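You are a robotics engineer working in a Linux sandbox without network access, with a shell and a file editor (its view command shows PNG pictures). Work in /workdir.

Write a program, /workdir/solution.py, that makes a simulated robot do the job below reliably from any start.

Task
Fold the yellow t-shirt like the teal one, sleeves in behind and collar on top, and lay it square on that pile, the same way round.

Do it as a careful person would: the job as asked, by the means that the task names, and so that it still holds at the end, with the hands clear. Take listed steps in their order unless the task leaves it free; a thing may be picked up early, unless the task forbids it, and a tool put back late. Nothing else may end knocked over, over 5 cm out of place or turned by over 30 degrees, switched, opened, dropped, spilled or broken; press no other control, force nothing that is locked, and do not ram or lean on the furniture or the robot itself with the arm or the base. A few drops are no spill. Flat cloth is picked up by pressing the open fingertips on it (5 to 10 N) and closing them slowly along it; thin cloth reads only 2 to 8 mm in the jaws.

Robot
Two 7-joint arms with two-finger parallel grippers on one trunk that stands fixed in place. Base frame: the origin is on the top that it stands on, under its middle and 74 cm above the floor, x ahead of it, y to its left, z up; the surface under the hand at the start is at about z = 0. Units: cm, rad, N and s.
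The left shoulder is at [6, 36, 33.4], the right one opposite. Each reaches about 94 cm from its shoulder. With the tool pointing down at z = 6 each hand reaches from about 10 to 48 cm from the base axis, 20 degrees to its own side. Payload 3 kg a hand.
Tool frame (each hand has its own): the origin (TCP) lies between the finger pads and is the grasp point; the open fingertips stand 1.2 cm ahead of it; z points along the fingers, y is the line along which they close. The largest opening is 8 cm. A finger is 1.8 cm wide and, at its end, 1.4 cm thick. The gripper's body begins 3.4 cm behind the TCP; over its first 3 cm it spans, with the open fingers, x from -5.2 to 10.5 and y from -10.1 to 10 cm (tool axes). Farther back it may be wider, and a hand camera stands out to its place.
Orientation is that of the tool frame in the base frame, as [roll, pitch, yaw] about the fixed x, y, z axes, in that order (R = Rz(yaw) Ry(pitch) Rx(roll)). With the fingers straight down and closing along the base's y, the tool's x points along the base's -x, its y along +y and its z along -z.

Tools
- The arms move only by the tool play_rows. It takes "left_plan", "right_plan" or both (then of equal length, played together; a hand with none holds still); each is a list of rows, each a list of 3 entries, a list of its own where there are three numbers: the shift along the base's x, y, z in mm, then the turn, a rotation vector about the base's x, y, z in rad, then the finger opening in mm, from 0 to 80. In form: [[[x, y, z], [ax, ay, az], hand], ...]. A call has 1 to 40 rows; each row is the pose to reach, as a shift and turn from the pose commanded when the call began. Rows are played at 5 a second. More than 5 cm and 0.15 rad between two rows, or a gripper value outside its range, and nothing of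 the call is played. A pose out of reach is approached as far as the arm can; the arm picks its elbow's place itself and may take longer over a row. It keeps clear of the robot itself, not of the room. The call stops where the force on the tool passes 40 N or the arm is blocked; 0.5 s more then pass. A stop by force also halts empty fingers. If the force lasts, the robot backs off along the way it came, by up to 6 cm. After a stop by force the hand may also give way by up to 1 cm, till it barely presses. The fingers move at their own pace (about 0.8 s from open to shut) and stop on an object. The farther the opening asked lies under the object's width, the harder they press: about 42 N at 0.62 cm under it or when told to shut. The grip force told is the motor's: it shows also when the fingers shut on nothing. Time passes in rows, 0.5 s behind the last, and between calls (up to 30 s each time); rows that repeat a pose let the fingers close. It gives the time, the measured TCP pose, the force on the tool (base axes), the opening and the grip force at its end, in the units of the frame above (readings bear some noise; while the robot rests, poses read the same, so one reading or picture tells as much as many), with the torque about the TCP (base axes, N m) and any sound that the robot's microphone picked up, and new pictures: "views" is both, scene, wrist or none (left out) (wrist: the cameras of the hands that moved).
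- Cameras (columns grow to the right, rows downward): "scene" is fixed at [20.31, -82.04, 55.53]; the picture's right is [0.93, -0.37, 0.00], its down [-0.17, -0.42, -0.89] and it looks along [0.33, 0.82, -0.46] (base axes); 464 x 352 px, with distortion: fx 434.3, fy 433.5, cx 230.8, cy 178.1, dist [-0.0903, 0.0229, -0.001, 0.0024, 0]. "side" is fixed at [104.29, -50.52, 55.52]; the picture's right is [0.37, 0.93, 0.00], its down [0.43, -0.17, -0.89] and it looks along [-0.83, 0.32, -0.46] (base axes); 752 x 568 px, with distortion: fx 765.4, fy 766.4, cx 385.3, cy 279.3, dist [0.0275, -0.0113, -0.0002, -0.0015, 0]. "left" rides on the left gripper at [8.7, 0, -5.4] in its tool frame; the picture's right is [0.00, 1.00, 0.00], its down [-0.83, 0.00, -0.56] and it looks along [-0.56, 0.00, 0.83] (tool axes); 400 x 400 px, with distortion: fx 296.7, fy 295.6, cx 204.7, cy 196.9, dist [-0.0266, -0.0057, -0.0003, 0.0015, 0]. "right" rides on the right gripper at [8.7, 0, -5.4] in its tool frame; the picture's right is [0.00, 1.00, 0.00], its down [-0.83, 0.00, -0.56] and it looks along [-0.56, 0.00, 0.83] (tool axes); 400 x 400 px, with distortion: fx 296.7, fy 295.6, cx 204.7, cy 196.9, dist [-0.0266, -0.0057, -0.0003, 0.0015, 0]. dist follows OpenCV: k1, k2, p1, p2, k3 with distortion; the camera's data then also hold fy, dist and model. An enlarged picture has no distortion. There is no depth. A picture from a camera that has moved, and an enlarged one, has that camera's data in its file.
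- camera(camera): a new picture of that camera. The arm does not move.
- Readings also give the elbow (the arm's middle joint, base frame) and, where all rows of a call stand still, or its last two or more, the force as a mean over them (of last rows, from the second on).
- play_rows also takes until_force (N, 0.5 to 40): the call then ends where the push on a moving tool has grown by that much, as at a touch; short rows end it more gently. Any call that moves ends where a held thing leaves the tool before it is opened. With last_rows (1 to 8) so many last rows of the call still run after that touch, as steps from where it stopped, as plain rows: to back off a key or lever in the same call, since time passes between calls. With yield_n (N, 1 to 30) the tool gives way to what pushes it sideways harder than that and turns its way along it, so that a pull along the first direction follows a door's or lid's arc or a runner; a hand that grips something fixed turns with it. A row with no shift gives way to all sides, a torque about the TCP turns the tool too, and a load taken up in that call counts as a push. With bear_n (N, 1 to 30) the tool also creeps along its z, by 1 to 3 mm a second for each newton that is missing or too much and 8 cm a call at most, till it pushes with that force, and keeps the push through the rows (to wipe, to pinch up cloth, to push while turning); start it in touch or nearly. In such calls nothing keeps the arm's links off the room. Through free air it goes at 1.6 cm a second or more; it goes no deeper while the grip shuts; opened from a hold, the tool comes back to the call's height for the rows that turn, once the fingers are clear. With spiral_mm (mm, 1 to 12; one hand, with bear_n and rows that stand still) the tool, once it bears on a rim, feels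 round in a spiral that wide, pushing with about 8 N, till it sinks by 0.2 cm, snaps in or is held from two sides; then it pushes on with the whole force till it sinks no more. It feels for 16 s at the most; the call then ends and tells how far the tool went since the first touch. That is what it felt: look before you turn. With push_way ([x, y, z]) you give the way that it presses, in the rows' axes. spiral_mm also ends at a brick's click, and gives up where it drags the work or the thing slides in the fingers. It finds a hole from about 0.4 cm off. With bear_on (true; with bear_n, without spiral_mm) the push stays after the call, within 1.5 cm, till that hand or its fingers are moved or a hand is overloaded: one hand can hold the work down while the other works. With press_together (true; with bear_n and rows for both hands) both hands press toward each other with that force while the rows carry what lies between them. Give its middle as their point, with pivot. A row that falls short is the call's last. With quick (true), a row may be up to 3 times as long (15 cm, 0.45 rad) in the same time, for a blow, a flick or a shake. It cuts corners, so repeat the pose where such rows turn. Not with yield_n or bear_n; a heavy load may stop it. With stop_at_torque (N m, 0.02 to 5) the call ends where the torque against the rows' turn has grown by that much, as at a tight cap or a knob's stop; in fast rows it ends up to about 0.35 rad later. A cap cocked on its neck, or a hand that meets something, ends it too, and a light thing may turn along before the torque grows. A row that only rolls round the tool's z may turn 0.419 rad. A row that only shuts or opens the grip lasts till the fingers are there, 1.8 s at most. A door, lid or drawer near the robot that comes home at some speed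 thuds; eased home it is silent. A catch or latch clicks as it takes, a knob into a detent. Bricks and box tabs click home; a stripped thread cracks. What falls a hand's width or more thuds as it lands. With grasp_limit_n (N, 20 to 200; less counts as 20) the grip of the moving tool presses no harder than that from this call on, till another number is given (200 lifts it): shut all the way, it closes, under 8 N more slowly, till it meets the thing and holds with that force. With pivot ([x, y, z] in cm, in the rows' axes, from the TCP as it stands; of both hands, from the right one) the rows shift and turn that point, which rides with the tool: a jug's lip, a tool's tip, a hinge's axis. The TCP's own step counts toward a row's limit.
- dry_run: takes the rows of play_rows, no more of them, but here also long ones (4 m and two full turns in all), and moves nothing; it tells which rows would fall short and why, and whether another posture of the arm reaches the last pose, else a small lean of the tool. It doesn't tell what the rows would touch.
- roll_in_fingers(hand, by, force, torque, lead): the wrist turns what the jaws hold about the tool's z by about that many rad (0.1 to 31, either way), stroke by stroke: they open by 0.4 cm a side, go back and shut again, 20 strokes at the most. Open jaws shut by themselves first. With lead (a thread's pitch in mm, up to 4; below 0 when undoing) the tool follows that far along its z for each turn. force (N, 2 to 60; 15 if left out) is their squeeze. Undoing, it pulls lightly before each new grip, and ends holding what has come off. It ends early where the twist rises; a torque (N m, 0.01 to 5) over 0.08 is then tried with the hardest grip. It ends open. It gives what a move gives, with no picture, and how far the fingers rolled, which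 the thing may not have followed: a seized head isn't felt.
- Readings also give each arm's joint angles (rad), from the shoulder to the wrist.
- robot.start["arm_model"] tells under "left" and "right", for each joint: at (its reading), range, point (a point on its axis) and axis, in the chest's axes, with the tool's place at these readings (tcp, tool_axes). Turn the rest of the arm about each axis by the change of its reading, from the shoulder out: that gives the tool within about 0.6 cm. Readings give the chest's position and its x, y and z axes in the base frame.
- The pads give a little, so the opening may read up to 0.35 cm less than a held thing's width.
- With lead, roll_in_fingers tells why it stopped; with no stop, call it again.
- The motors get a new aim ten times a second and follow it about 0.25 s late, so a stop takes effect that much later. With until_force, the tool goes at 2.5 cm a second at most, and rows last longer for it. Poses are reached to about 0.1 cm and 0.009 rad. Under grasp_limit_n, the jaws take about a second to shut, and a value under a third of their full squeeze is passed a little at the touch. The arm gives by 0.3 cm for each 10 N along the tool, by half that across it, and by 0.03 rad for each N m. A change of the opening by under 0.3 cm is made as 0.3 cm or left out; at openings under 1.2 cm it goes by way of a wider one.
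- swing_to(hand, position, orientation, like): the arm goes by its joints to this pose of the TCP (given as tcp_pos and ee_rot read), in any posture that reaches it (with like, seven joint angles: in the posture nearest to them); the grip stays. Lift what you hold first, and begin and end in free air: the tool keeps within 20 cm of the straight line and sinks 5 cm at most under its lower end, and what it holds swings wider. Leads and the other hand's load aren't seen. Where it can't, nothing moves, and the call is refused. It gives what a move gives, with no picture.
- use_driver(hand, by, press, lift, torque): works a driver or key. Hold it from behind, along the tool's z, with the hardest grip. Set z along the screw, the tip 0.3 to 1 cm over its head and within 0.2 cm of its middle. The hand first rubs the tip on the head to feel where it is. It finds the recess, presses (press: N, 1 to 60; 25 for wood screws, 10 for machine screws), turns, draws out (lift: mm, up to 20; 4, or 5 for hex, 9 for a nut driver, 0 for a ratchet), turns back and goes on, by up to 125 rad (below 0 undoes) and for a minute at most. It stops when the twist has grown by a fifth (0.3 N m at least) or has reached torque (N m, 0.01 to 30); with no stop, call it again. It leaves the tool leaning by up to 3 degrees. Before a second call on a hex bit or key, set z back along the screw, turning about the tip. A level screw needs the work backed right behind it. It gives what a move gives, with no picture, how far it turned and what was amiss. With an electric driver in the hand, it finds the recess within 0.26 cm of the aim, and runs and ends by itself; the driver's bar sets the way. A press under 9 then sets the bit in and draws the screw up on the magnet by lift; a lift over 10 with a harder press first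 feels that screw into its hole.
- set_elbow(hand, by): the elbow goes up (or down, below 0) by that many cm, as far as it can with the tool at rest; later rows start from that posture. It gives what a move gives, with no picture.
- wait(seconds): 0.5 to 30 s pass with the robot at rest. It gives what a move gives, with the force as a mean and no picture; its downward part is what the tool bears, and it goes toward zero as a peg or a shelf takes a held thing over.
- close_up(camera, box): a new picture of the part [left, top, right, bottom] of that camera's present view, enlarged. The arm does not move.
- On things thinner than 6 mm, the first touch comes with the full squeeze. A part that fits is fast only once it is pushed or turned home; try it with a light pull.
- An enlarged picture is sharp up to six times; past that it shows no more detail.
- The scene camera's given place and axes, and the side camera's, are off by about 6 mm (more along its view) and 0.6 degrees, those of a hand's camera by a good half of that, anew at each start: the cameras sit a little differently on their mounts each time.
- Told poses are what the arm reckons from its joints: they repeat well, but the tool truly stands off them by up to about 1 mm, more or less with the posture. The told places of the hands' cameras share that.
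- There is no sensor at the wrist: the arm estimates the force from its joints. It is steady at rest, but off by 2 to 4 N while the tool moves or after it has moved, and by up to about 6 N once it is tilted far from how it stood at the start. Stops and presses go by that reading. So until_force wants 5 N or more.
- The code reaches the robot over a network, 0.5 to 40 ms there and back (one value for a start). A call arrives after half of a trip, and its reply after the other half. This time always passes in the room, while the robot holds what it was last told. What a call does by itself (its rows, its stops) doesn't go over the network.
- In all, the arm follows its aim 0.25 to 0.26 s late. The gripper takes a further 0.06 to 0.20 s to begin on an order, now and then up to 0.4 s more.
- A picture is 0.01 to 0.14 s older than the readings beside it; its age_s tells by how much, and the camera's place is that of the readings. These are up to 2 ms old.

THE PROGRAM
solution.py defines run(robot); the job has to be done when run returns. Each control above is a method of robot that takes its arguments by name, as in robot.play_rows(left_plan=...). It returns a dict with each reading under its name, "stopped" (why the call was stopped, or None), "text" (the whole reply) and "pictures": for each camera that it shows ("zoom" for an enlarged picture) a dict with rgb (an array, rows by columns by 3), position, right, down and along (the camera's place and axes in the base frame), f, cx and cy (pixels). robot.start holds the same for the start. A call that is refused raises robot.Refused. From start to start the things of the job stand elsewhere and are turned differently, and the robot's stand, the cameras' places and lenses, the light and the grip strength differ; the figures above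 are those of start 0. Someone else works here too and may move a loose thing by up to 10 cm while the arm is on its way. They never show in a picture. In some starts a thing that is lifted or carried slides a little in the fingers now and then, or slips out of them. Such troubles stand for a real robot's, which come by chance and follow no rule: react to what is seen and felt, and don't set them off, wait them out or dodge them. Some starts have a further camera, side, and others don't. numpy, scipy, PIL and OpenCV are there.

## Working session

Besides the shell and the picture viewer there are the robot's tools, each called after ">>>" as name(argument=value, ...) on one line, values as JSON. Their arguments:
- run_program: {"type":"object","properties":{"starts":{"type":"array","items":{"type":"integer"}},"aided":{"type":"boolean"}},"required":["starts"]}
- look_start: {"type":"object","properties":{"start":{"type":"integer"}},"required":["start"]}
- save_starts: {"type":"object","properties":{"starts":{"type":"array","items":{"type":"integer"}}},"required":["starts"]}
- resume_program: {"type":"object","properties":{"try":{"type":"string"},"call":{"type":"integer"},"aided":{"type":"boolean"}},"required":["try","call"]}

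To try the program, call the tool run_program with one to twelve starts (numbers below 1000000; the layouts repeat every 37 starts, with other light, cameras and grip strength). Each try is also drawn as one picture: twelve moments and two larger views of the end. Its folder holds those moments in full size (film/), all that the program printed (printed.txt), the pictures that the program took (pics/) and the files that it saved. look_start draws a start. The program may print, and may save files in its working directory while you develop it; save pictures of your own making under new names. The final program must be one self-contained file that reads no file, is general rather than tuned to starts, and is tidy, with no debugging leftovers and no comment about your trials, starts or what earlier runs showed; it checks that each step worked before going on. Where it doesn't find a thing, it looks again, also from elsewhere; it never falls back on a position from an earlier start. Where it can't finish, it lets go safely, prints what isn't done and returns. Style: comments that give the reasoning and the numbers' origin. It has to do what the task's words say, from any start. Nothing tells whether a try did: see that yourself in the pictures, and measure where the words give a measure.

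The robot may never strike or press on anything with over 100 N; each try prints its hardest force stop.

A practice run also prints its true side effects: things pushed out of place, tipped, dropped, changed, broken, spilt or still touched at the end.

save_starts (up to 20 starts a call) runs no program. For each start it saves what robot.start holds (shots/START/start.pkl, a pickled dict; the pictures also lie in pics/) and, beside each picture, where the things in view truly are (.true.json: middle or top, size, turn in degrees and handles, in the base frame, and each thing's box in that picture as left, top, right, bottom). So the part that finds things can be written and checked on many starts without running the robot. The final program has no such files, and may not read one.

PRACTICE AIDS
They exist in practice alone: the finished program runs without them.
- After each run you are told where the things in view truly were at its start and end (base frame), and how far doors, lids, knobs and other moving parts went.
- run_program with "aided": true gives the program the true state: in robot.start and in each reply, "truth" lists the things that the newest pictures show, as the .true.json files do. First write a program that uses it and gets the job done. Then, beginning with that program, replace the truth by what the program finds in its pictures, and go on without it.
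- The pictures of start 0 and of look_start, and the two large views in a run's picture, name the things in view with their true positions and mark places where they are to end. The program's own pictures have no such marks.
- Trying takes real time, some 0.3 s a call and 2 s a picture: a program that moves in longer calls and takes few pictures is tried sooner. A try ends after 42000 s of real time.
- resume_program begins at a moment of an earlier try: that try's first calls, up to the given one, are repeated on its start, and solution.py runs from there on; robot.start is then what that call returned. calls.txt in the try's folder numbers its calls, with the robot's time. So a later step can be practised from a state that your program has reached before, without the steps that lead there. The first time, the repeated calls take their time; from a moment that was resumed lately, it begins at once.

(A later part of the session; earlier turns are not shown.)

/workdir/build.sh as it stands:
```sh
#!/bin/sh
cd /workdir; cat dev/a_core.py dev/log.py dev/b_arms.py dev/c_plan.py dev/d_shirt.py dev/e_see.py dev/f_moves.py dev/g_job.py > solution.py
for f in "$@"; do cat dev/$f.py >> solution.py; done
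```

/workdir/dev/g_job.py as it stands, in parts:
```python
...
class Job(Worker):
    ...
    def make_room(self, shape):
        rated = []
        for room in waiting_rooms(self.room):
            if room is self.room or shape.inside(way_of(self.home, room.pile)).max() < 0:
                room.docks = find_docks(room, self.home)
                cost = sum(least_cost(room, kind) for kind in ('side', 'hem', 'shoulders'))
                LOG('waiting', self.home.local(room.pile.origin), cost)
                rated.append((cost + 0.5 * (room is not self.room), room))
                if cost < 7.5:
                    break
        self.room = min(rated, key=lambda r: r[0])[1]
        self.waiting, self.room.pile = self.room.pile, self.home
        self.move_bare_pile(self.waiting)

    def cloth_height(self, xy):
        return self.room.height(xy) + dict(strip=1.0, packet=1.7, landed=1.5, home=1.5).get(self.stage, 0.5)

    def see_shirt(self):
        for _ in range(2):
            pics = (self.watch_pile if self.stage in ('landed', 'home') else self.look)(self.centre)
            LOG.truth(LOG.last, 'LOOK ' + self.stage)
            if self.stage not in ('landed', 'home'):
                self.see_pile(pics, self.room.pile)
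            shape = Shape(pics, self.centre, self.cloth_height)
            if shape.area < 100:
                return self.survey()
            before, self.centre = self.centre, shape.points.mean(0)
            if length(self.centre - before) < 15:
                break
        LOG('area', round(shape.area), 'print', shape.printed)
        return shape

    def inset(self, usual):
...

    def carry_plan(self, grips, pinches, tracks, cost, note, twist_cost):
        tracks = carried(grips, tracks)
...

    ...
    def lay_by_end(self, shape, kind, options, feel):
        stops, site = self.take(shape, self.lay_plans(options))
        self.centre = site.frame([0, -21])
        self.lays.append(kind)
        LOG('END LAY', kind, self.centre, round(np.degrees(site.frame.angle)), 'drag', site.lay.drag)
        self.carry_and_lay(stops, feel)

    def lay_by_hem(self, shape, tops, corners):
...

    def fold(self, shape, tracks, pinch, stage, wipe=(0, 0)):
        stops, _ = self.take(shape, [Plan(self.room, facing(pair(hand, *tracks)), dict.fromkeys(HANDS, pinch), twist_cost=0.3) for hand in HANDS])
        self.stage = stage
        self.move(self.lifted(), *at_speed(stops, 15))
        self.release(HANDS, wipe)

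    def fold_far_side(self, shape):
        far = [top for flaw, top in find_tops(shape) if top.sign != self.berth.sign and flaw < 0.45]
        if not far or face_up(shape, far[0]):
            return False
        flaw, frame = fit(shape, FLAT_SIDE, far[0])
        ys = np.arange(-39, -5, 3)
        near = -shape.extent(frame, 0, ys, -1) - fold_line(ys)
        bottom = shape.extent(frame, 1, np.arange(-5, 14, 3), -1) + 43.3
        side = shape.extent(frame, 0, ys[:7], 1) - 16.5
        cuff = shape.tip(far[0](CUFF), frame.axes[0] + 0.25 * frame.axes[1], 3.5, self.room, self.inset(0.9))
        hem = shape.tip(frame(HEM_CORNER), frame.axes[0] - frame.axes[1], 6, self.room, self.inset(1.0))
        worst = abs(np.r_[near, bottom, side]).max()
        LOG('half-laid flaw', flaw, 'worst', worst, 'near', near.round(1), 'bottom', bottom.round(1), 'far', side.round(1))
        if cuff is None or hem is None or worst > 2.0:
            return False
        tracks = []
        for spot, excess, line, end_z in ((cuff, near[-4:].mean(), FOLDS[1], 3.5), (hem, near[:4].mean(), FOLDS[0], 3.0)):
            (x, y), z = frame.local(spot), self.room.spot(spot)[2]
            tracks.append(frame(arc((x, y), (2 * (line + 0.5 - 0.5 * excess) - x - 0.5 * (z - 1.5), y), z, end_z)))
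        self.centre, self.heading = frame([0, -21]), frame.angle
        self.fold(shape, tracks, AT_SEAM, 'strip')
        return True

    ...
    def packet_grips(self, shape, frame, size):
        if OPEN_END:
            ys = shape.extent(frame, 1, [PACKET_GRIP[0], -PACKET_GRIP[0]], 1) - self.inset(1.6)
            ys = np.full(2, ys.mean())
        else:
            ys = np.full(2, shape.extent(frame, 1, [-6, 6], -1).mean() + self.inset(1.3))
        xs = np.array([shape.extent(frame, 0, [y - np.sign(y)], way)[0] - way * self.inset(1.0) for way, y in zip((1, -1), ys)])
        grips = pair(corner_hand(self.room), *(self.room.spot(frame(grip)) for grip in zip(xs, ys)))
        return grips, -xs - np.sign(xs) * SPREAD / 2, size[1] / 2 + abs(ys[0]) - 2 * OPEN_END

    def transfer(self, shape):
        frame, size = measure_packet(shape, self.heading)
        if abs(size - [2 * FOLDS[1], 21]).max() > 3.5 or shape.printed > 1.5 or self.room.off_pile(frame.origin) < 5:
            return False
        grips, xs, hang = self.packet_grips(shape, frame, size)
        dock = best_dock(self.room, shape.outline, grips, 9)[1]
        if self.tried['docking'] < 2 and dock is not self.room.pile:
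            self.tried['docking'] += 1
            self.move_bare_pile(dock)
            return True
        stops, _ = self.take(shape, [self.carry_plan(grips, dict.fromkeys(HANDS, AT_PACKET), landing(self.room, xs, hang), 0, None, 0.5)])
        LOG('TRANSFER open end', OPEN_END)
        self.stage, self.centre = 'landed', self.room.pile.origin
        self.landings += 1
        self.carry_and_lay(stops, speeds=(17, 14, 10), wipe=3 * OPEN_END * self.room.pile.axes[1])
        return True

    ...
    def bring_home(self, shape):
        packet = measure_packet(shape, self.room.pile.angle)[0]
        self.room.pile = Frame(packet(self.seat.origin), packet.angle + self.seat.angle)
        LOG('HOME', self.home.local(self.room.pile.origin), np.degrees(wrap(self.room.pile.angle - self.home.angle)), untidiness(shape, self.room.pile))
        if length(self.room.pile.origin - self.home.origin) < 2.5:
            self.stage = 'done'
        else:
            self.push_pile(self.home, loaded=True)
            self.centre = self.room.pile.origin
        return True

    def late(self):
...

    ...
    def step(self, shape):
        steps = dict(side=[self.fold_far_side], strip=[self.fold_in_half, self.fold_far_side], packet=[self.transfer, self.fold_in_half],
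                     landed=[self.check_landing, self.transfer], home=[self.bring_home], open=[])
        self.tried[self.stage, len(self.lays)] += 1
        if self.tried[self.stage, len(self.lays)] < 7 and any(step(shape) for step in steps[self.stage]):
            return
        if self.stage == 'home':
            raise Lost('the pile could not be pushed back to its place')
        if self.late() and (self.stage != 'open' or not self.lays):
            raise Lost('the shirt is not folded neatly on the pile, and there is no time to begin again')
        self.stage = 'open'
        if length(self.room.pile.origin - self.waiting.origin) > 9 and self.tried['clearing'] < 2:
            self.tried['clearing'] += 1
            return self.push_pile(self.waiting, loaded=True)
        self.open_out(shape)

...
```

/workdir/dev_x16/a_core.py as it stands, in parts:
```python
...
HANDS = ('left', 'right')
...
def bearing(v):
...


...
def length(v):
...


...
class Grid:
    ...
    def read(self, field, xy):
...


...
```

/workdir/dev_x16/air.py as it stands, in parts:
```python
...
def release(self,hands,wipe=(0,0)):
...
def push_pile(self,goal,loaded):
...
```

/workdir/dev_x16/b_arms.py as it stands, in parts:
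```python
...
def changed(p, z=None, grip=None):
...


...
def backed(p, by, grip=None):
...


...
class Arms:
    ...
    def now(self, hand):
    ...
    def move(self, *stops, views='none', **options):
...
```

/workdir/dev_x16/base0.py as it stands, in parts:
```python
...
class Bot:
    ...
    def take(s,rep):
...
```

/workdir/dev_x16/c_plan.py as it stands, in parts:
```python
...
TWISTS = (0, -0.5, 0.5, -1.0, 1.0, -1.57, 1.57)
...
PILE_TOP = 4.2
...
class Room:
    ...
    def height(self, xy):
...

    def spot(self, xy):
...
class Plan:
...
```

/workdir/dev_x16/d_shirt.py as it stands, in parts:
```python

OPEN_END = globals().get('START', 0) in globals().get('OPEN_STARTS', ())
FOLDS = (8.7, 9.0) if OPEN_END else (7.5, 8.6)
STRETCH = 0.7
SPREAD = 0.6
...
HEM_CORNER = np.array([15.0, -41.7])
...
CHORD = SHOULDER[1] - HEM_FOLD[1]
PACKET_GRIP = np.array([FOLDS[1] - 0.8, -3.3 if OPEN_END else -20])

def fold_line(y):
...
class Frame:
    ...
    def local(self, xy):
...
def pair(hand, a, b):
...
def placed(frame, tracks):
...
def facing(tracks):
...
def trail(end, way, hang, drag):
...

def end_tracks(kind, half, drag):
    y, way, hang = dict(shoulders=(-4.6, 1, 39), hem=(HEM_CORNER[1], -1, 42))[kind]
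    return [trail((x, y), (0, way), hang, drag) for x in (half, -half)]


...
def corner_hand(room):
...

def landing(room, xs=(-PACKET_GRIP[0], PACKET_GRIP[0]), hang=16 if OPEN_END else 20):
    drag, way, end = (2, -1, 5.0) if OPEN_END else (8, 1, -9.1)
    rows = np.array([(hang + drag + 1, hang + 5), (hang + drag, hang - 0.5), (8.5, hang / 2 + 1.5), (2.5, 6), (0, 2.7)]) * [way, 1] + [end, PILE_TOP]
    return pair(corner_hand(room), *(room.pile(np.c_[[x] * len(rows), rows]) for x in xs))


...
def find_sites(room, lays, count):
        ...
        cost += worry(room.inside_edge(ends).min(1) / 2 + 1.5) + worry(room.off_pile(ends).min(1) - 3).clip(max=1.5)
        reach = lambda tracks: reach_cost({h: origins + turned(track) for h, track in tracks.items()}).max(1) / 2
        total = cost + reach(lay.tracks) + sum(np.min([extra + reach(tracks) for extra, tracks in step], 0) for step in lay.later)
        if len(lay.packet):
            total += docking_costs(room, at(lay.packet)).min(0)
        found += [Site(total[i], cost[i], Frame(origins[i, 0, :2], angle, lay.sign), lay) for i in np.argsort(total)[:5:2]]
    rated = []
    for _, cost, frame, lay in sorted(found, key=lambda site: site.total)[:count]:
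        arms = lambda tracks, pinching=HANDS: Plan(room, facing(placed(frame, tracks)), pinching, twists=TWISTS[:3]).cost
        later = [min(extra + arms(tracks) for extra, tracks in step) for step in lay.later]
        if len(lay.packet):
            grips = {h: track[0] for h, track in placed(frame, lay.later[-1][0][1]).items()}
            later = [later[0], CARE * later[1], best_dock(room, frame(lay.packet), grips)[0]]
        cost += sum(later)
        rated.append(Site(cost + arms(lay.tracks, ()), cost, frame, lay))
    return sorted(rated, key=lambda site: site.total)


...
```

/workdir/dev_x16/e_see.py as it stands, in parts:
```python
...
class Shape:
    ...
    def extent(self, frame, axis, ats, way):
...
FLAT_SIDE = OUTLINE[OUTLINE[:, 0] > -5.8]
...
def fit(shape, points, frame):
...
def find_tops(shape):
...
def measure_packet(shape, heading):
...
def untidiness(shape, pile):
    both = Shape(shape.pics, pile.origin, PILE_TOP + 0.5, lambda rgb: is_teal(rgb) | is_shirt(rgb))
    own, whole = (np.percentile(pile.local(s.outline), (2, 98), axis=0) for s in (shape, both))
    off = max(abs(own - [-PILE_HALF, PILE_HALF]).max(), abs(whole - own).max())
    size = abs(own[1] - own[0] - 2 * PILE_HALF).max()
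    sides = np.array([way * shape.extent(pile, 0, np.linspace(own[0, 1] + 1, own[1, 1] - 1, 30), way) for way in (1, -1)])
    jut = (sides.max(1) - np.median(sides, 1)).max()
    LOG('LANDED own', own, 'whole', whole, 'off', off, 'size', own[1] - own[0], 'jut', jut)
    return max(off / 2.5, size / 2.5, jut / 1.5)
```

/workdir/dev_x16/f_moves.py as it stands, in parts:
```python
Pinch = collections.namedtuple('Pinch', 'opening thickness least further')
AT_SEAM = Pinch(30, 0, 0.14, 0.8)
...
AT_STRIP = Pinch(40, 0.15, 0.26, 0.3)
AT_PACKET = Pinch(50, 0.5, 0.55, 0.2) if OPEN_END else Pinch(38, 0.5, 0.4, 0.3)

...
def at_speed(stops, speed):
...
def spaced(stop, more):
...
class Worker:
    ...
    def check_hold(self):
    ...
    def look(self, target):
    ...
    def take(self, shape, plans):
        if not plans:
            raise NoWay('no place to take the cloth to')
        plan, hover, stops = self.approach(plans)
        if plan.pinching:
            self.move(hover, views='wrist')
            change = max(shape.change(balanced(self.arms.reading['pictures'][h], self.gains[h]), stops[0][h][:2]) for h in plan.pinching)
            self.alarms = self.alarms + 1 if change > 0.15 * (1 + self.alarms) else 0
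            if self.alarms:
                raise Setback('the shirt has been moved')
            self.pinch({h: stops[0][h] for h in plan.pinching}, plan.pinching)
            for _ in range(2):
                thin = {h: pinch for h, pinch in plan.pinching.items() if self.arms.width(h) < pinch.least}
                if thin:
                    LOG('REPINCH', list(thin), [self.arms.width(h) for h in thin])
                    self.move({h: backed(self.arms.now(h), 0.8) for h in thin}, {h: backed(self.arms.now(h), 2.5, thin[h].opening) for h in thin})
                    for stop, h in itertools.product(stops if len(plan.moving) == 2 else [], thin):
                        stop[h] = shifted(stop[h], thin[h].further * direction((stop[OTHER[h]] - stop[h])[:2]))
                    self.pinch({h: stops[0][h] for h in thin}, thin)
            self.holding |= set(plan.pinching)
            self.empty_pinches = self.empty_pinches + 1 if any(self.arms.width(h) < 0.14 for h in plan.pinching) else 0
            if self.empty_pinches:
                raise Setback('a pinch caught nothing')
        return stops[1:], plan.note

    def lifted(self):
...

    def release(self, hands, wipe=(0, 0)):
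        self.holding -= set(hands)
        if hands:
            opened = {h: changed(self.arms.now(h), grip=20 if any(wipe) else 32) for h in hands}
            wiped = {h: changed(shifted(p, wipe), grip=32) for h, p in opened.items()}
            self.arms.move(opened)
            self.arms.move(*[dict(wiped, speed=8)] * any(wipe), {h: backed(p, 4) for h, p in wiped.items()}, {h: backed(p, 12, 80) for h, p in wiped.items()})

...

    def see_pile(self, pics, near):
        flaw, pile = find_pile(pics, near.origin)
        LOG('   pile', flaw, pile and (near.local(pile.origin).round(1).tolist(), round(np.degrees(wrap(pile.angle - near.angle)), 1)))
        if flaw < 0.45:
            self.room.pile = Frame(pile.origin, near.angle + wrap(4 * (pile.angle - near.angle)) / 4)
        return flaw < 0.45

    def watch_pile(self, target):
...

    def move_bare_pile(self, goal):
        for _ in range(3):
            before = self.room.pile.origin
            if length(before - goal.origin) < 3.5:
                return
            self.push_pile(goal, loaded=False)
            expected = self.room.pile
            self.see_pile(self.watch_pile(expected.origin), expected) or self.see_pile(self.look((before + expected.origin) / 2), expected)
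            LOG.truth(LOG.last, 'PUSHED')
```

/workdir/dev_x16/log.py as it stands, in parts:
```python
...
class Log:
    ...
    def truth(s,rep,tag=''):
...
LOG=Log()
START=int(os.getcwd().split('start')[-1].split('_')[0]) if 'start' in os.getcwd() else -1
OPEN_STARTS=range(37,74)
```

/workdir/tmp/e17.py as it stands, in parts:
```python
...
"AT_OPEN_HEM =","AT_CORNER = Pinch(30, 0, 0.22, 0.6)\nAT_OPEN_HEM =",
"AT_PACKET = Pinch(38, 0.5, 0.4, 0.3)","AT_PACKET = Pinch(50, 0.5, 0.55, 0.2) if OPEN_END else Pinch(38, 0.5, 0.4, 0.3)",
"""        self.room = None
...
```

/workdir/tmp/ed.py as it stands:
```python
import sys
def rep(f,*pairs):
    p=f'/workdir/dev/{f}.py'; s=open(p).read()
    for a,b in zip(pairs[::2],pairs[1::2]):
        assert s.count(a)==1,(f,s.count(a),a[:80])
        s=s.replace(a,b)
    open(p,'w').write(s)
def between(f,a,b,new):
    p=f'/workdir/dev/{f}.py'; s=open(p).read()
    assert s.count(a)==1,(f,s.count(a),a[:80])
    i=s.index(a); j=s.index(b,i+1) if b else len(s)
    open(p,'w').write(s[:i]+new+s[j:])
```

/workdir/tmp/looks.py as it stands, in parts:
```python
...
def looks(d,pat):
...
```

View /workdir/tmp/a.png

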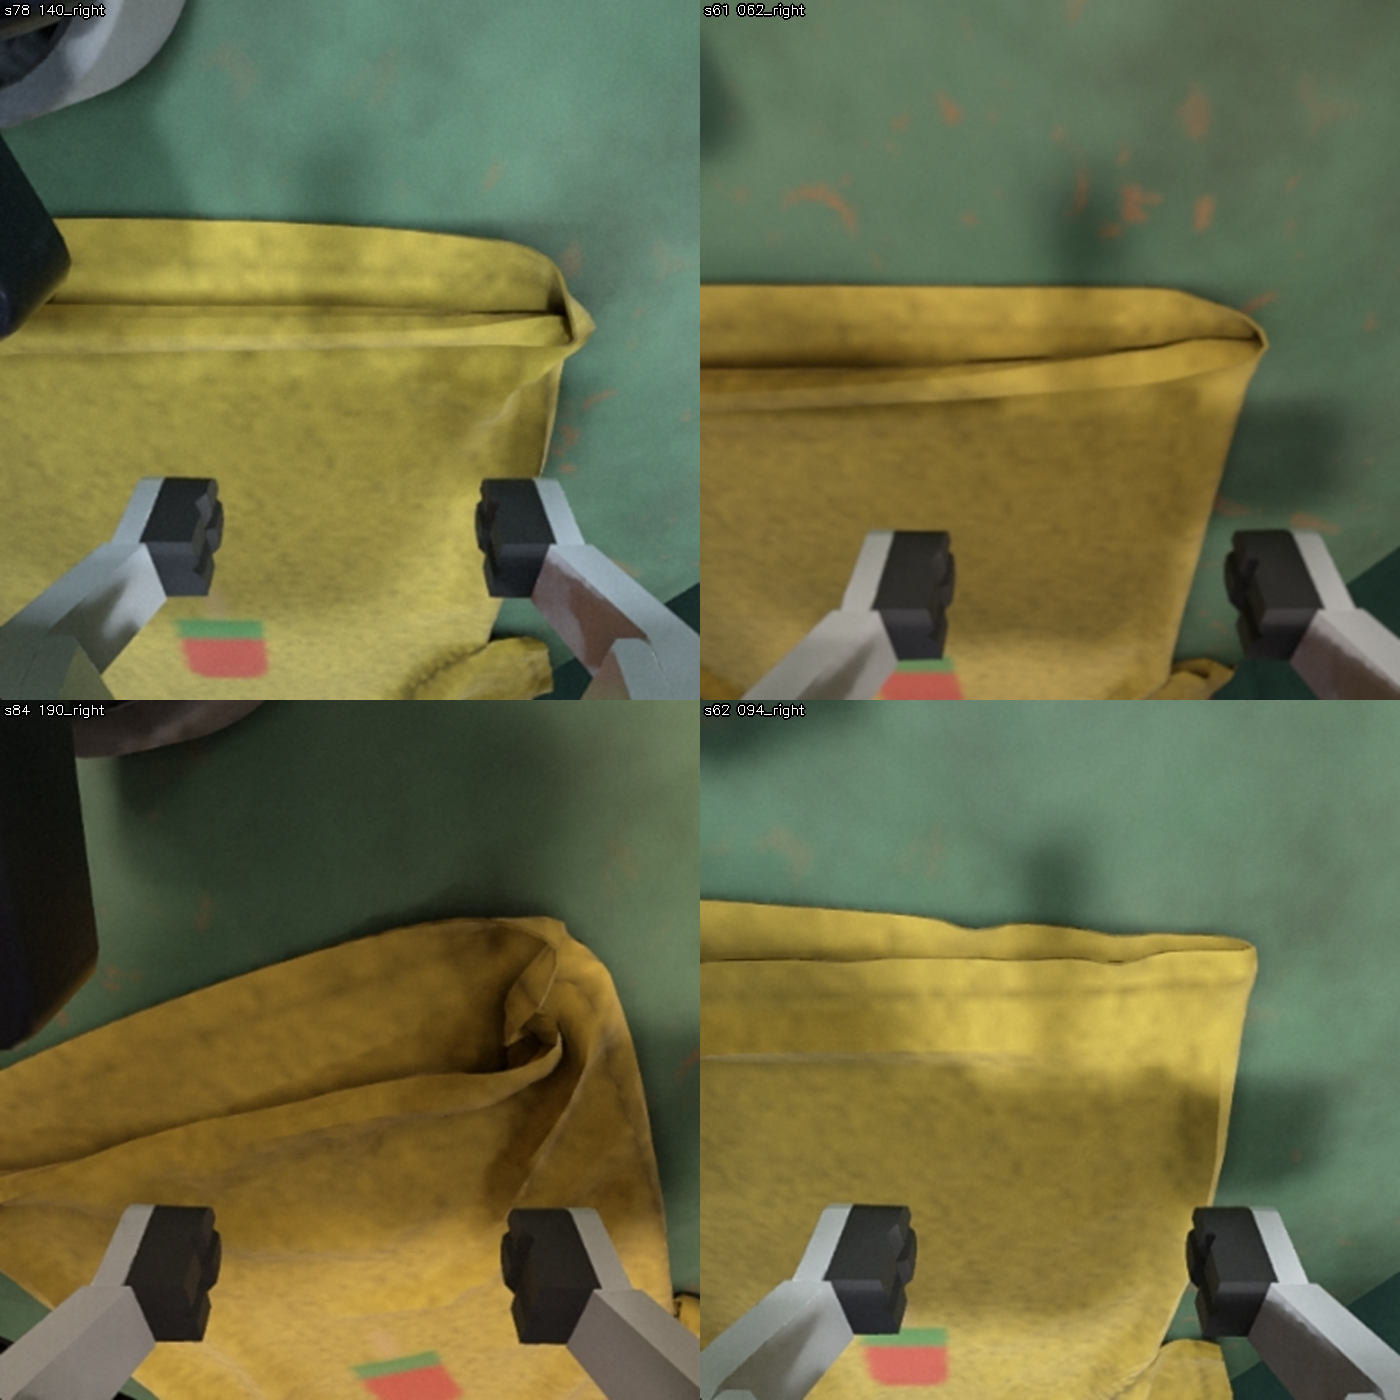

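```bash
cd /workdir
cat > tmp/e18.py <<'EOF'
import sys; sys.path.insert(0,'/workdir/tmp')
from ed import *
rep('d_shirt',
"""OPEN_END = globals().get('START', 0) in globals().get('OPEN_STARTS', ())
FOLDS = (8.7, 9.0) if OPEN_END else (7.5, 8.6)
""","""FOLDS = (7.9, 8.9)
""",
"PACKET_GRIP = np.array([FOLDS[1] - 0.8, -3.3 if OPEN_END else -20])","PACKET_GRIP = np.array([FOLDS[1] - 0.8, -20])\nFOLD_TWIST_COST = 0.9",
"""def end_tracks(kind, half, drag):
    y, way, hang = dict(shoulders=(-4.6, 1, 39), hem=(HEM_CORNER[1], -1, 42))[kind]
    return [trail((x, y), (0, way), hang, drag) for x in (half, -half)]
""","""def with_sweep(track, by):
    return np.vstack([track, track[-1] + by])


def end_tracks(kind, half, drag):
    if kind == 'shoulders':
        return [trail((x, -4.6), (0, 1), 39, drag) for x in (half, -half)]
    return [with_sweep(trail((x, HEM_CORNER[1]), (0, -1), 42, drag), (0, -3.5, -0.5)) for x in (half, -half)]
""",
"""def landing(room, xs=(-PACKET_GRIP[0], PACKET_GRIP[0]), hang=16 if OPEN_END else 20):
    drag, way, end = (2, -1, 5.0) if OPEN_END else (8, 1, -9.1)
    rows = np.array([(hang + drag + 1, hang + 5), (hang + drag, hang - 0.5), (8.5, hang / 2 + 1.5), (2.5, 6), (0, 2.7)]) * [way, 1] + [end, PILE_TOP]
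""","""def landing(room, xs=(-PACKET_GRIP[0], PACKET_GRIP[0]), hang=20):
    drag = 8
    rows = np.array([(hang + drag + 1, hang + 5), (hang + drag, hang - 0.5), (8.5, hang / 2 + 1.5), (2.5, 6), (0, 2.7)]) + [1.35 - hang / 2, PILE_TOP]
""",
"""        arms = lambda tracks, pinching=HANDS: Plan(room, facing(placed(frame, tracks)), pinching, twists=TWISTS[:3]).cost
""","""        twist_cost = FOLD_TWIST_COST if len(lay.packet) else 0.15
        arms = lambda tracks, pinching=HANDS: Plan(room, facing(placed(frame, tracks)), pinching, twists=TWISTS[:3], twist_cost=twist_cost if pinching else 0.15).cost
""")
rep('log',"OPEN_STARTS=range(37,74)\n","VARIANT={}\n")
rep('f_moves',
"AT_PACKET = Pinch(50, 0.5, 0.55, 0.2) if OPEN_END else Pinch(38, 0.5, 0.4, 0.3)","AT_PACKET = Pinch(38, 0.5, 0.4, 0.3)",
"                    self.move({h: backed(self.arms.now(h), 0.8) for h in thin}, {h: backed(self.arms.now(h), 2.5, thin[h].opening) for h in thin})\n",
"                    clear = [{h: backed(self.arms.now(h), 0.8) for h in thin}, {h: backed(self.arms.now(h), 2.5, thin[h].opening) for h in thin}]\n                    self.arms.move(*clear) or self.move(*clear)\n")
between('f_moves',"    def release(self, hands","    def see_pile(","""    def release(self, hands, onward=None):
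        self.holding -= set(hands)
        if hands:
            self.arms.move({h: changed(self.arms.now(h), grip=20 if onward else 32) for h in hands})
            if onward:
                self.arms.move({h: changed(onward[h], grip=32) for h in hands} | {'speed': 8})
            self.arms.move({h: backed(self.arms.now(h), 4) for h in hands}, {h: backed(self.arms.now(h), 12, 80) for h in hands})

    def carry_and_lay(self, stops, feel=0.0, speeds=(23, 22, 11), sweep=False):
        if feel:
            self.move(self.lifted(), *at_speed(stops[:4], speeds[0]))
            self.arms.move(dict(spaced(stops[4], feel), speed=2.5), until_force=6)
            self.check_hold()
            lacking = length((stops[4]['left'] - stops[4]['right'])[:2]) + feel - length((self.arms.now('left') - self.arms.now('right'))[:2])
            LOG('stretch lacking', lacking)
            stops = [spaced(stop, -max(lacking, 0)) for stop in stops]
        else:
            self.move(self.lifted(), *at_speed([*stops[:3], stops[4]], speeds[0]))
        onward = stops.pop() if sweep else None
        self.move(*at_speed(stops[5:-1], speeds[1]), *at_speed(stops[-1:], speeds[2]))
        self.release(HANDS, onward)

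""")
rep('f_moves',
"""    def see_pile(self, pics, near):
""","""    def see_pile(self, pics, near, beyond=0):
""",
"""        if flaw < 0.45:
            self.room.pile""","""        if flaw < 0.45 and length(pile.origin - near.origin) >= beyond:
            self.room.pile""")
between('f_moves',"    def move_bare_pile(",None,"""    def move_bare_pile(self, goal):
        for _ in range(3):
            before = self.room.pile.origin
            if length(before - goal.origin) > 3.5:
                self.push_pile(goal, loaded=False)
            expected = self.room.pile
            self.see_pile(self.watch_pile(expected.origin), expected) or self.see_pile(self.look((before + expected.origin) / 2), expected)
            LOG.truth(LOG.last, 'PUSHED')
            if length(self.room.pile.origin - goal.origin) <= 3.5:
                return
""")
rep('g_job',
"""        self.move_bare_pile(self.waiting)
""","""        if self.waiting is not self.home:
            self.move_bare_pile(self.waiting)
""",
"landed=1.5, home=1.5","landed=2.0, home=2.0",
"self.see_pile(pics, self.room.pile)\n","self.see_pile(pics, self.room.pile, beyond=2)\n",
"        self.carry_and_lay(stops, feel)\n","        self.carry_and_lay(stops, feel, sweep=kind == 'hem')\n",
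"""    def fold(self, shape, tracks, pinch, stage, wipe=(0, 0)):
        stops, _ = self.take(shape, [Plan(self.room, facing(pair(hand, *tracks)), dict.fromkeys(HANDS, pinch), twist_cost=0.3) for hand in HANDS])
        self.stage = stage
        self.move(self.lifted(), *at_speed(stops, 15))
        self.release(HANDS, wipe)
""","""    def fold(self, shape, tracks, pinch, stage, sweep):
        tracks = [with_sweep(track, np.append(sweep, 0)) for track in tracks]
        stops, _ = self.take(shape, [Plan(self.room, facing(pair(hand, *tracks)), dict.fromkeys(HANDS, pinch), twist_cost=FOLD_TWIST_COST) for hand in HANDS])
        self.stage = stage
        self.move(self.lifted(), *at_speed(stops[:-1], 15))
        self.release(HANDS, stops[-1] if any(sweep) else None)
""",
"""        flaw, frame = fit(shape, FLAT_SIDE, far[0])
""","""        flaw, frame = fit(shape, FLAT_SIDE, far[0])
        neck = frame([frame.local(far[0].origin)[0], 0])
        frame = Frame(neck, bearing(neck - frame([0, -43])), frame.sign)
""",
"self.fold(shape, tracks, AT_SEAM, 'strip')","self.fold(shape, tracks, AT_SEAM, 'strip', -VARIANT.get('far', 0) * frame.axes[0])",
"""        if OPEN_END:
            ys = shape.extent(frame, 1, [PACKET_GRIP[0], -PACKET_GRIP[0]], 1) - self.inset(1.6)
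            ys = np.full(2, ys.mean())
        else:
            ys = np.full(2, shape.extent(frame, 1, [-6, 6], -1).mean() + self.inset(1.3))
        xs = np.array([shape.extent(frame, 0, [y - np.sign(y)], way)[0] - way * self.inset(1.0) for way, y in zip((1, -1), ys)])
        grips = pair(corner_hand(self.room), *(self.room.spot(frame(grip)) for grip in zip(xs, ys)))
        return grips, -xs - np.sign(xs) * SPREAD / 2, size[1] / 2 + abs(ys[0]) - 2 * OPEN_END
""","""        y = shape.extent(frame, 1, [-6, 6], -1).mean() + self.inset(1.3)
        xs = np.array([shape.extent(frame, 0, [y + 1], way)[0] - way * self.inset(1.0) for way in (1, -1)])
        grips = pair(corner_hand(self.room), *(self.room.spot(frame([x, y])) for x in xs))
        return grips, -xs - np.sign(xs) * SPREAD / 2, size[1] / 2 - y
""",
"""        if self.tried['docking'] < 2 and dock is not self.room.pile:
""","""        if self.tried['docking'] < (1 if dock is self.room.pile else 2):
""",
"""        stops, _ = self.take(shape, [self.carry_plan(grips, dict.fromkeys(HANDS, AT_PACKET), landing(self.room, xs, hang), 0, None, 0.5)])
        LOG('TRANSFER open end', OPEN_END)
""","""        tracks = landing(self.room, xs, hang)
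        if VARIANT.get('land'):
            tracks = {h: with_sweep(track, np.append(-VARIANT['land'] * self.room.pile.axes[1], 0)) for h, track in tracks.items()}
        stops, _ = self.take(shape, [self.carry_plan(grips, dict.fromkeys(HANDS, AT_PACKET), tracks, 0, None, 0.5)])
        LOG('TRANSFER', VARIANT)
""",
"wipe=3 * OPEN_END * self.room.pile.axes[1])","sweep=bool(VARIANT.get('land')))")
EOF
python tmp/e18.py; cat dev/air.py; cat tmp/t103.py; cat tmp/looks.py; cat tmp/t100.py
```

```text
# ---- practice only: a virtual shirt, to test the arms' motions without waking the cloth ----
import sys
def _stack():
    fr=sys._getframe(1); names={}
    while fr: names.setdefault(fr.f_code.co_name,fr.f_locals); fr=fr.f_back
    return names
class Virtual:
    poly=None; red=None; n=0; job=None
def _pic(arms,h):
    p=arms.now(h); M=attitude(p).as_matrix(); room=Virtual.job.room
    c=dict(position=p[:3]+M@[8.7,0,-5.4],right=M@[0,1,0],down=M@[-.829,0,-.56],along=M@[-.56,0,.829],f=296.7,cx=200,cy=200)
    v,u=np.indices((400,400)); d=c['along']+((u-c['cx'])/c['f'])[...,None]*c['right']+((v-c['cy'])/c['f'])[...,None]*c['down']
    im=np.zeros((400,400,3),np.uint8); im[:]=(90,120,95)
    def fill(poly,z,col,where=None):
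        Q=(c['position']+d*((z-c['position'][2])/np.minimum(d[...,2:],-1e-3)))[...,:2]
        m=np.zeros((1000,1000),np.uint8); cv2.fillPoly(m,[np.int32(np.round((np.array(poly)+90)*5*8))],1,shift=3)
        q=((Q+90)*5).astype(np.float32); hit=cv2.remap(m,q[...,0],q[...,1],cv2.INTER_NEAREST)>0
        if where: hit&=where(Q)
        im[hit]=col
    fill(room.pile(PILE_OUTLINE),3.8,(40,120,125))
    for poly,col in ((Virtual.poly,(190,160,50)),(Virtual.red,(200,40,30))):
        if poly is not None:
            fill(poly,0.6,col,lambda Q:room.off_pile(Q)>-0.5); fill(poly,4.7,col,lambda Q:room.off_pile(Q)<1)
    return dict(c,rgb=im)
_picture,_release,_width,_survey=Arms.picture,Worker.release,Arms.width,Job.survey
def picture(self,camera):
    if Virtual.poly is None: return _picture(self,camera)
    LOG.last={}; names=_stack()
    if 'shake_out' in names and 'watch' in names:
        Virtual.poly,Virtual.red=names['shake_out']['frame']([(-5,0),(5,2),(4,30),(-4,30)]),None
    return _pic(self,camera)
def release(self,hands,wipe=(0,0)):
    _release(self,hands,wipe); names=_stack(); H=HALF_OUTLINE; V=Virtual
    if 'recover' in names or 'put_down' in names or V.poly is None: return
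    red=[(-3,-12),(3,-12),(3,-18),(-3,-18)]; V.red=None
    if 'shake_out' in names:
        site=names['shake_out']['site']; f=site.frame; V.n+=1; short=site.lay.pinches[0,1]+12.9; V.up=START%2==0
        if START%3==0 and V.n==1: V.poly=f([(-16,-30+short),(16,-30+short),(16,-14),(23,1),(-23,1),(-16,-14)])
        else:
            pts=np.r_[H[6:0:-1],H[:10]*[-1,1]]-[4,-27]; pts=np.c_[pts@[0.785,0.62],short-pts@[-0.62,0.785]]
            V.poly=f(np.r_[[(24.5,1),(24.5,-3)],pts[1:],[(-24.5,-1),(-24.5,1)]])
            if V.up: V.red=f([(3,-10),(7,-10),(7,-6),(3,-6)])
    elif 'lay_by_end' in names:
        l=names['lay_by_end']; F=l['site'].frame; V.up=True; V.poly=F(mirrored(H))
        if V.up: V.red=F(red)
    elif 'lay_on_side' in names:
        F=self.berth; V.poly=F(np.r_[H*[-1,1],[(FOLDS[0],-43),(FOLDS[1],-2)],H[4::-1]]); V.up=False
        if V.up: V.red=F(red)
    elif 'fold_far_side' in names:
        V.poly=names['fold_far_side']['frame'](mirrored(np.r_[H[:5],[(FOLDS[1],-2),(FOLDS[0],-43)]]))
    elif 'fold_in_half' in names:
        f=names['fold_in_half']['frame']; V.poly=Frame(f([0,-10.6]),f.angle)(PILE_OUTLINE*0.93)
    elif 'transfer' in names: V.poly=self.room.pile(PILE_OUTLINE); V.red=self.room.pile(np.array(red)+[0,12])
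def survey(self):
    if Virtual.poly is not None: return Shape(self.look(self.centre),self.centre,0.5)
    shape=_survey(self); Virtual.job=self
    if hasattr(self.arms.robot,'mock'): Virtual.poly=shape.outline; return shape
    c=shape.points.mean(0); h=min(HANDS,key=lambda h:length(c-BASE[h])); room=self.room
    self.swing({OTHER[h]:PARKED[OTHER[h]][0]}); yaw=middle_yaw(h,c)
    self.arms.swing(h,pose(c,20,yaw)); self.arms.move({h:pose(c,6,yaw,grip=80)},{h:pose(c,2.5,yaw,grip=80),'speed':8},{h:pose(c,2.5,yaw)})
    k=np.argmin(room.edges-c@room.ways.T+100*((room.ways@(c-BASE[h]))<0)+100*(room.ways@(room.pile.origin-c)>15)); out=c+room.ways[k]*(room.edges[k]-c@room.ways[k]+20)
    self.arms.move({h:pose(c,30,yaw)},{h:pose(out,30,yaw)},{h:pose(out,30,yaw,grip=80)}); self.arms.reading=self.arms.robot.wait(seconds=1)
    LOG('DROPPED'); Virtual.poly=shape.outline
    return shape
_push=Worker.push_pile
def push_pile(self,goal,loaded):
    _push(self,goal,loaded)
    if loaded: Virtual.poly=self.room.pile(PILE_OUTLINE); Virtual.red=None
Worker.push_pile=push_pile
Arms.picture,Worker.release,Job.survey=picture,release,survey
Arms.width=lambda self,h:max(_width(self,h),0.3)
Shape.change=lambda *a:0
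Log.shot=lambda *a:None
exec(open('/workdir/tmp/looks.py').read())
for d in sys.argv[1:]:
    for tag,num,pics,t,_ in looks(d,'LOOK side'):
        shape=Shape(pics,t['own'][:,:2].mean(0),0.5)
        tops=[top for f,top in find_tops(shape) if f<0.45]
        if not tops: continue
        flaw,frame=fit(shape,FLAT_SIDE,tops[0])
        cf,collar=fit(shape,COLLAR,frame)
        cuff=shape.tip(tops[0](CUFF),frame.axes[0]+0.25*frame.axes[1],3.5,type('R',(),dict(footing=lambda p:np.full(len(p),9)))  ,0.9)
        print(d[-7:],'flaw %.2f'%flaw,'top',frame.local(tops[0].origin).round(1),round(wrap(tops[0].angle-frame.angle),2),'collar %.2f'%cf,frame.local(collar.origin).round(1),round(wrap(collar.angle-frame.angle),2),'neck',frame.local(t['neck'][:2]).round(1),'own',frame.local(t['own'][:,:2]).round(1).tolist(),'cuff',frame.local(cuff).round(1), 'near',shape.extent(frame,0,[-15,-12,-9,-6],-1).round(1))
import sys,re,ast,os,numpy as np,glob
sys.path.insert(0,'/workdir/tmp')
exec(open('/workdir/tmp/base.py').read())
import util
def looks(d,pat):
    d='/workdir/'+d
    L=open(d+'/log.txt').read().split('\n')
    g=[l for l in L if l.startswith('gains')][0]; gains=dict(zip(HANDS,[np.array(ast.literal_eval(x)) for x in re.findall(r'\[.*?\]',g)]))
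    for i,l in enumerate(L):
        m=re.match(r'(.*) PICS (\d+)',l)
        if not m or not re.search(pat,m[1]): continue
        n=1 if re.search('PUSHED|landed|home|WATCH',m[1]) else 2
        pics=[balanced(util.loadpic(f),gains['left' if 'left' in f else 'right']) for j in range(n) for f in glob.glob(f'{d}/pics/{int(m[2])-j:03d}_*.png') if 'left' in f or 'right' in f]
        t=[x for x in [re.match(r'.* TRUTH (\[\[.*?\]\]) neck (\[.*?\]) open (\S+) top (\S+) corners (.*)',x) for x in L[i+1:i+4]] if x]
        truth=dict(own=np.array(ast.literal_eval(t[0][1])),neck=np.array(ast.literal_eval(t[0][2])),top=float(t[0][4]),corners=np.array(ast.literal_eval(t[0][5]))) if t else None
        yield m[1],m[2],pics,truth,L[i+1:i+12]
import sys,re,ast,numpy as np
for d in sys.argv[1:]:
    teal=None; rows=[]
    L=open(d+'/log.txt').read().split('\n')
    for i,l in enumerate(L):
        m=re.match(r'LOOK (landed|home) TRUTH (\[\[.*?\]\]) neck (\[.*?\]) open (\S+) top (\S+) corners (.*)',l)
        if m:
            near=[x for x in L[i-3:i+4] if re.match(r'LOOK \w+ TEAL ',x)]
            prev=[x for x in L[:i+4] if re.search(r' TEAL \[',x)]
            t=re.search(r'TEAL (\[.*?\]) (\S+)',(near or prev)[-1]); c=np.array(ast.literal_eval(t[1]))[:2]; a=np.radians(float(t[2])+90)
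            ax=np.array([[np.sin(a),-np.cos(a)],[np.cos(a),np.sin(a)]])
            loc=lambda p:np.round((np.array(p)[...,:2]-c)@ax.T,1).tolist()
            print(d[-7:],m[1],'fresh' if near else 'old','top',m[5],'neck',loc(ast.literal_eval(m[3])),'corners',loc(ast.literal_eval(m[6])),'own',loc(ast.literal_eval(m[2])))
        if l.startswith('LANDED'): print('    ',l[:150])
```

```bash
cd /workdir; python --version
cat > tmp/e18b.py <<'EOF'
import sys; sys.path.insert(0,'/workdir/tmp')
from ed import *
rep('f_moves',"self.arms.move({h: changed(onward[h], grip=32) for h in hands} | {'speed': 8})","self.arms.move(dict({h: changed(onward[h], grip=32) for h in hands}, speed=8))")
rep('e_see',
"""    sides = np.array([way * shape.extent(pile, 0, np.linspace(own[0, 1] + 1, own[1, 1] - 1, 30), way) for way in (1, -1)])
    jut = (sides.max(1) - np.median(sides, 1)).max()
""","""    frame, span = measure_packet(shape, pile.angle)
    sides = np.array([way * shape.extent(frame, axis, np.linspace(-1, 1, 30) * (span[1 - axis] / 2 - 1), way) for axis in (0, 1) for way in (1, -1)])
    jut = (sides.max(1) - np.percentile(sides, 70, axis=1)).max()
""")
EOF
python tmp/e18b.py
sed -i 's/def release(self,hands,wipe=(0,0)):/def release(self,hands,onward=None):/; s/_release(self,hands,wipe)/_release(self,hands,onward)/' dev/air.py
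cat tmp/base.py | head -30
cat > tmp/t104.py <<'EOF'
exec(open('/workdir/tmp/looks.py').read())
LOG=lambda *a:print('    ',*[np.round(x,1).tolist() if isinstance(x,(np.ndarray,float,np.floating)) else x for x in a]) if a[0].startswith('LANDED') else None
for d in sys.argv[1:]:
    L=open('/workdir/'+d+'/log.txt').read()
    for tag,num,pics,t,after in looks(d,'LOOK (landed|home)'):
        pre=L[:L.index(f'{tag} PICS {num}')]+'\n'.join(after[:3])
        m=re.findall(r' TEAL (\[.*?\]) (\S+)',pre)[-1]
        pile=Frame(np.array(ast.literal_eval(m[0]))[:2],np.radians(float(m[1])+90))
        room=Room(None,None,pile)
        shape=Shape(pics,pile.origin,lambda xy:room.height(xy)+2.0)
        print(d[-7:],tag,num,'truth',pile.local(t['corners'][:,:2]).round(1).tolist() if t else None, t and t['top'])
        print('   ',round(untidiness(shape,pile),2))
EOF
./build.sh x16; python tmp/t104.py runs/029_start{74,75,78,83,92}
```

```text
Python 3.13.15
import sys,pickle,numpy as np
sys.path.insert(0,'/workdir/tmp')
src=''.join(open(f'/workdir/dev/{f}.py').read() for f in ('a_core','b_arms','c_plan','d_shirt','e_see','f_moves','g_job'))
class L_:
    def __call__(s,*a): pass
LOG=L_()
exec(src)
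LAY=pickle.load(open('/workdir/tmp/layouts.pkl','rb')); LAY[25].update(ways=LAY[26]['ways'],edges=LAY[26]['edges'])
def room_of(n,by=(0,0)):
    l=LAY[n]; e=l['edges'].copy()
    if n==21: e[2]=5
    elif l['pile'][1]<0: e[1]=120-e[3]
    else: e[2]=120-e[0]
    f=Frame(l['pile'][:2],l['collar'])
    return Room(l['ways'],e,Frame(f(by),f.angle))
start74 LOOK landed 137 truth [[8.3, 11.1], [-6.8, 10.7], [-8.3, -10.2], [7.4, -9.9]] 7.8
     LANDED own [[-8.8, -12.9], [8.7, 10.8]] whole [[-9.1, -12.0], [9.0, 11.2]] off 1.5 size [17.5, 23.7] jut 1.0
    0.7
start74 LOOK home 148 truth [[7.4, -10.0], [8.1, 11.2], [-7.5, 10.2], [-8.2, -10.3]] 7.8
     LANDED own [[-9.3, -13.0], [8.6, 10.9]] whole [[-9.4, -12.2], [9.0, 11.2]] off 1.5 size [18.0, 23.9] jut 1.2
    0.8
start75 LOOK landed 171 truth [[5.3, -13.1], [9.0, 6.9], [-6.5, 8.1], [-8.3, -11.2]] 8.1
     LANDED own [[-9.1, -15.3], [9.1, 7.5]] whole [[-9.0, -14.3], [9.3, 9.4]] off 3.9 size [18.2, 22.8] jut 0.4
    1.57
start78 LOOK landed 223 truth [[8.7, 11.9], [-9.1, 11.0], [-6.9, -10.0], [7.7, -9.7]] 8.0
     LANDED own [[-8.3, -10.3], [11.3, 12.4]] whole [[-8.6, -10.7], [10.7, 11.9]] off 1.9 size [19.6, 22.7] jut 2.0
    1.32
start83 LOOK landed 138 truth [[8.1, -10.7], [8.2, 10.7], [-8.3, 9.3], [-6.9, -11.4]] 7.8
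     LANDED own [[-8.1, -13.0], [8.9, 10.4]] whole [[-8.4, -12.2], [9.1, 10.8]] off 1.6 size [17.0, 23.5] jut 0.5
    0.77
start83 LOOK home 149 truth [[7.9, -10.8], [8.3, 10.6], [-8.3, 9.4], [-7.0, -11.4]] 7.8
     LANDED own [[-8.1, -13.2], [8.8, 10.2]] whole [[-8.4, -12.4], [9.1, 10.6]] off 1.7 size [16.9, 23.3] jut 0.3
    0.8
start92 LOOK landed 189 truth [[7.7, -10.8], [6.5, 11.0], [-9.9, 9.0], [-7.8, -11.2]] 7.5
     LANDED own [[-10.9, -13.2], [7.5, 10.5]] whole [[-10.3, -12.4], [7.7, 10.9]] off 1.9 size [18.4, 23.7] jut 0.7
    0.78
```

```bash
cd /workdir
cat > tmp/e18c.py <<'EOF'
import sys; sys.path.insert(0,'/workdir/tmp')
from ed import *
rep('g_job',
"""        if length(self.room.pile.origin - self.home.origin) < 2.5:
            self.stage = 'done'
""","""        if length(self.room.pile.origin - self.home.origin) < 2.5:
            self.stage = 'done' if untidiness(shape, self.room.pile) < 1.25 else 'open'
""",
"if self.late() and (self.stage != 'open' or not self.lays):","if self.late() and ('side' in self.lays or not self.lays):")
EOF
python tmp/e18c.py
cat > tmp/t105.py <<'EOF'
exec(open('/workdir/tmp/looks.py').read())
np.set_printoptions(linewidth=200)
for d in sys.argv[1:]:
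    for tag,num,pics,t,_ in looks(d,'LOOK side'):
        if not t: continue
        shape=Shape(pics,t['own'][:,:2].mean(0),0.5)
        tops=[top for f,top in find_tops(shape) if f<0.45]
        if not tops: print(d[-7:],'no top'); continue
        flaw,f0=fit(shape,FLAT_SIDE,tops[0])
        neck = f0([f0.local(tops[0].origin)[0], 0])
        f1 = Frame(neck, bearing(neck - f0([0, -43])), f0.sign)
        for frame in (f0,f1):
            ys = np.arange(-39, -5, 3)
            near = -shape.extent(frame, 0, ys, -1) - fold_line(ys)
            bottom = shape.extent(frame, 1, np.arange(-5, 14, 3), -1) + 43.3
            side = shape.extent(frame, 0, ys[:7], 1) - 16.5
            print(d[-7:],num,'neck',frame.local(t['neck'][:2]).round(1),'worst %.1f'%abs(np.r_[near,bottom,side]).max(),'near',near[::2].round(1),near[-1].round(1),'bottom',bottom[::2].round(1),'side',side[::2].round(1))
EOF
python tmp/t105.py runs/029_start*/ 2>&1 | sed 's#/##'
```

```text
tart48 078 neck [ 1.3 -1.2] worst 1.0 near [ 1.   0.6  0.4  0.2 -0.2 -0.6] -0.5 bottom [-0.8 -0.3 -0.3 -0.1] side [-0.  -0.   0.1  0.4]
tart48 078 neck [ 0.2 -1.2] worst 1.1 near [1.1 0.8 0.7 0.7 0.5 0.3] 0.4 bottom [-0.8 -0.3 -0.1  0.2] side [-0.1 -0.2 -0.3 -0.3]
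tart53 088 neck [ 0.8 -0.8] worst 1.6 near [ 1.6  1.2  0.7  0.1 -0.3 -0.5] -0.7 bottom [ 0.3  0.1 -0.1 -0.1] side [-0.  -0.2 -0.1 -0.1]
tart53 088 neck [ 0.7 -0.8] worst 1.6 near [ 1.6  1.2  0.7  0.2 -0.2 -0.3] -0.6 bottom [ 0.3  0.1 -0.1 -0. ] side [-0.  -0.2 -0.2 -0.2]
tart61 077 neck [ 0.9 -1.9] worst 0.9 near [0.9 0.8 0.7 0.6 0.3 0.4] 0.5 bottom [-0.6 -0.1 -0.   0.1] side [-0.3 -0.1 -0.   0.2]
tart61 077 neck [ 0.1 -1.9] worst 1.1 near [1.  1.  1.  0.9 0.8 1.1] 1.1 bottom [-0.7 -0.1  0.1  0.3] side [-0.4 -0.3 -0.4 -0.2]
tart62 108 neck [ 1.5 -0.9] worst 1.2 near [0.6 0.  0.1 0.2 0.3 0.7] 1.0 bottom [-0.1  0.4  0.6  1.2] side [-0.6 -0.6 -0.2 -0.4]
tart62 108 neck [ 2.  -0.9] worst 1.0 near [ 0.5 -0.1 -0.1 -0.1 -0.   0.2] 0.5 bottom [-0.   0.4  0.5  1. ] side [-0.5 -0.4 -0.  -0.2]
tart64 075 neck [ 1.7 -1.6] worst 1.0 near [ 0.8  0.5  0.3 -0.1 -0.4 -0.8] -1.0 bottom [-0.6 -0.  -0.3 -0.3] side [-0.2  0.1  0.2 -0.1]
tart64 075 neck [ 0.8 -1.5] worst 0.9 near [ 0.9  0.7  0.7  0.4  0.2 -0.1] -0.1 bottom [-0.7 -0.  -0.1  0. ] side [-0.3 -0.1 -0.2 -0.6]
tart71 194 neck [ 1.2 -1.2] worst 0.6 near [ 0.3  0.2 -0.1 -0.2 -0.6 -0.6] -0.3 bottom [-0.   0.2  0.1 -0.2] side [ 0.2 -0.  -0.2 -0.1]
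tart71 194 neck [ 0.8 -1.1] worst 0.4 near [ 0.3  0.3  0.  -0.  -0.4 -0.3] -0.0 bottom [-0.   0.2  0.1 -0.1] side [ 0.2 -0.1 -0.3 -0.3]
tart74 076 neck [ 1.8 -1.2] worst 1.7 near [-0.8 -1.3 -1.3 -1.4 -1.6 -1.6] -1.7 bottom [-0.3 -0.2 -0.2 -0.1] side [-0.4 -0.   0.2  0.1]
tart74 076 neck [ 0.3 -1.2] worst 1.1 near [-0.6 -1.  -0.7 -0.6 -0.7 -0.3] -0.3 bottom [-0.5 -0.2 -0.   0.4] side [-0.5 -0.4 -0.5 -0.7]
tart75 107 neck [-0.1 -1.4] worst 1.8 near [-1.4 -1.5 -1.3 -0.9 -0.6 -0.3] 0.1 bottom [-0.2  0.1 -0.  -0.6] side [-0.3 -0.1  0.   0.2]
tart75 107 neck [ 0.2 -1.4] worst 1.9 near [-1.4 -1.6 -1.4 -1.1 -0.7 -0.6] -0.1 bottom [-0.2  0.1 -0.1 -0.6] side [-0.3 -0.1  0.1  0.4]
tart78 153 neck [ 0.7 -1.2] worst 1.8 near [-1.8 -1.6 -1.6 -1.5 -1.4 -1. ] -0.7 bottom [-0.6 -0.3  0.   0.1] side [-0.8 -0.1 -0.1 -0.1]
tart78 153 neck [-0.1 -1.2] worst 1.7 near [-1.7 -1.4 -1.2 -1.  -0.8 -0.4] -0.0 bottom [-0.5 -0.3  0.1  0.3] side [-1.  -0.3 -0.4 -0.5]
tart83 078 neck [ 1.1 -0.8] worst 0.8 near [-0.6 -0.6 -0.5 -0.4 -0.7 -0.7] -0.6 bottom [-0.7 -0.5 -0.3 -0.2] side [0.1 0.2 0.2 0.5]
tart83 078 neck [ 0.2 -0.8] worst 0.8 near [-0.5 -0.4 -0.2 -0.  -0.   0.1] 0.2 bottom [-0.8 -0.5 -0.2  0. ] side [-0.1 -0.  -0.1  0. ]
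tart84 208 neck [-0.5 -2. ] worst 4.0 near [-2.7 -2.5 -1.6 -1.1 -0.3  1. ] 1.6 bottom [3.9 0.2 3.8 4. ] side [-3.1 -2.2 -0.7 -0.2]
tart84 208 neck [-0. -2.] worst 4.1 near [-3.  -2.7 -1.8 -1.3 -0.7  0.6] 1.2 bottom [4.1 0.2 3.7 3.8] side [-3.  -2.1 -0.5  0. ]
tart92 132 neck [ 1.3 -1.5] worst 1.4 near [-0.5 -0.9 -1.1 -1.2 -1.4 -1.4] -1.0 bottom [-0.6 -0.4  0.  -0.1] side [ 0.  -0.   0.1  0.3]
tart92 132 neck [-0.1 -1.5] worst 0.8 near [-0.4 -0.5 -0.6 -0.4 -0.5 -0.2] 0.2 bottom [-0.8 -0.4  0.2  0.3] side [-0.  -0.3 -0.4 -0.5]
```

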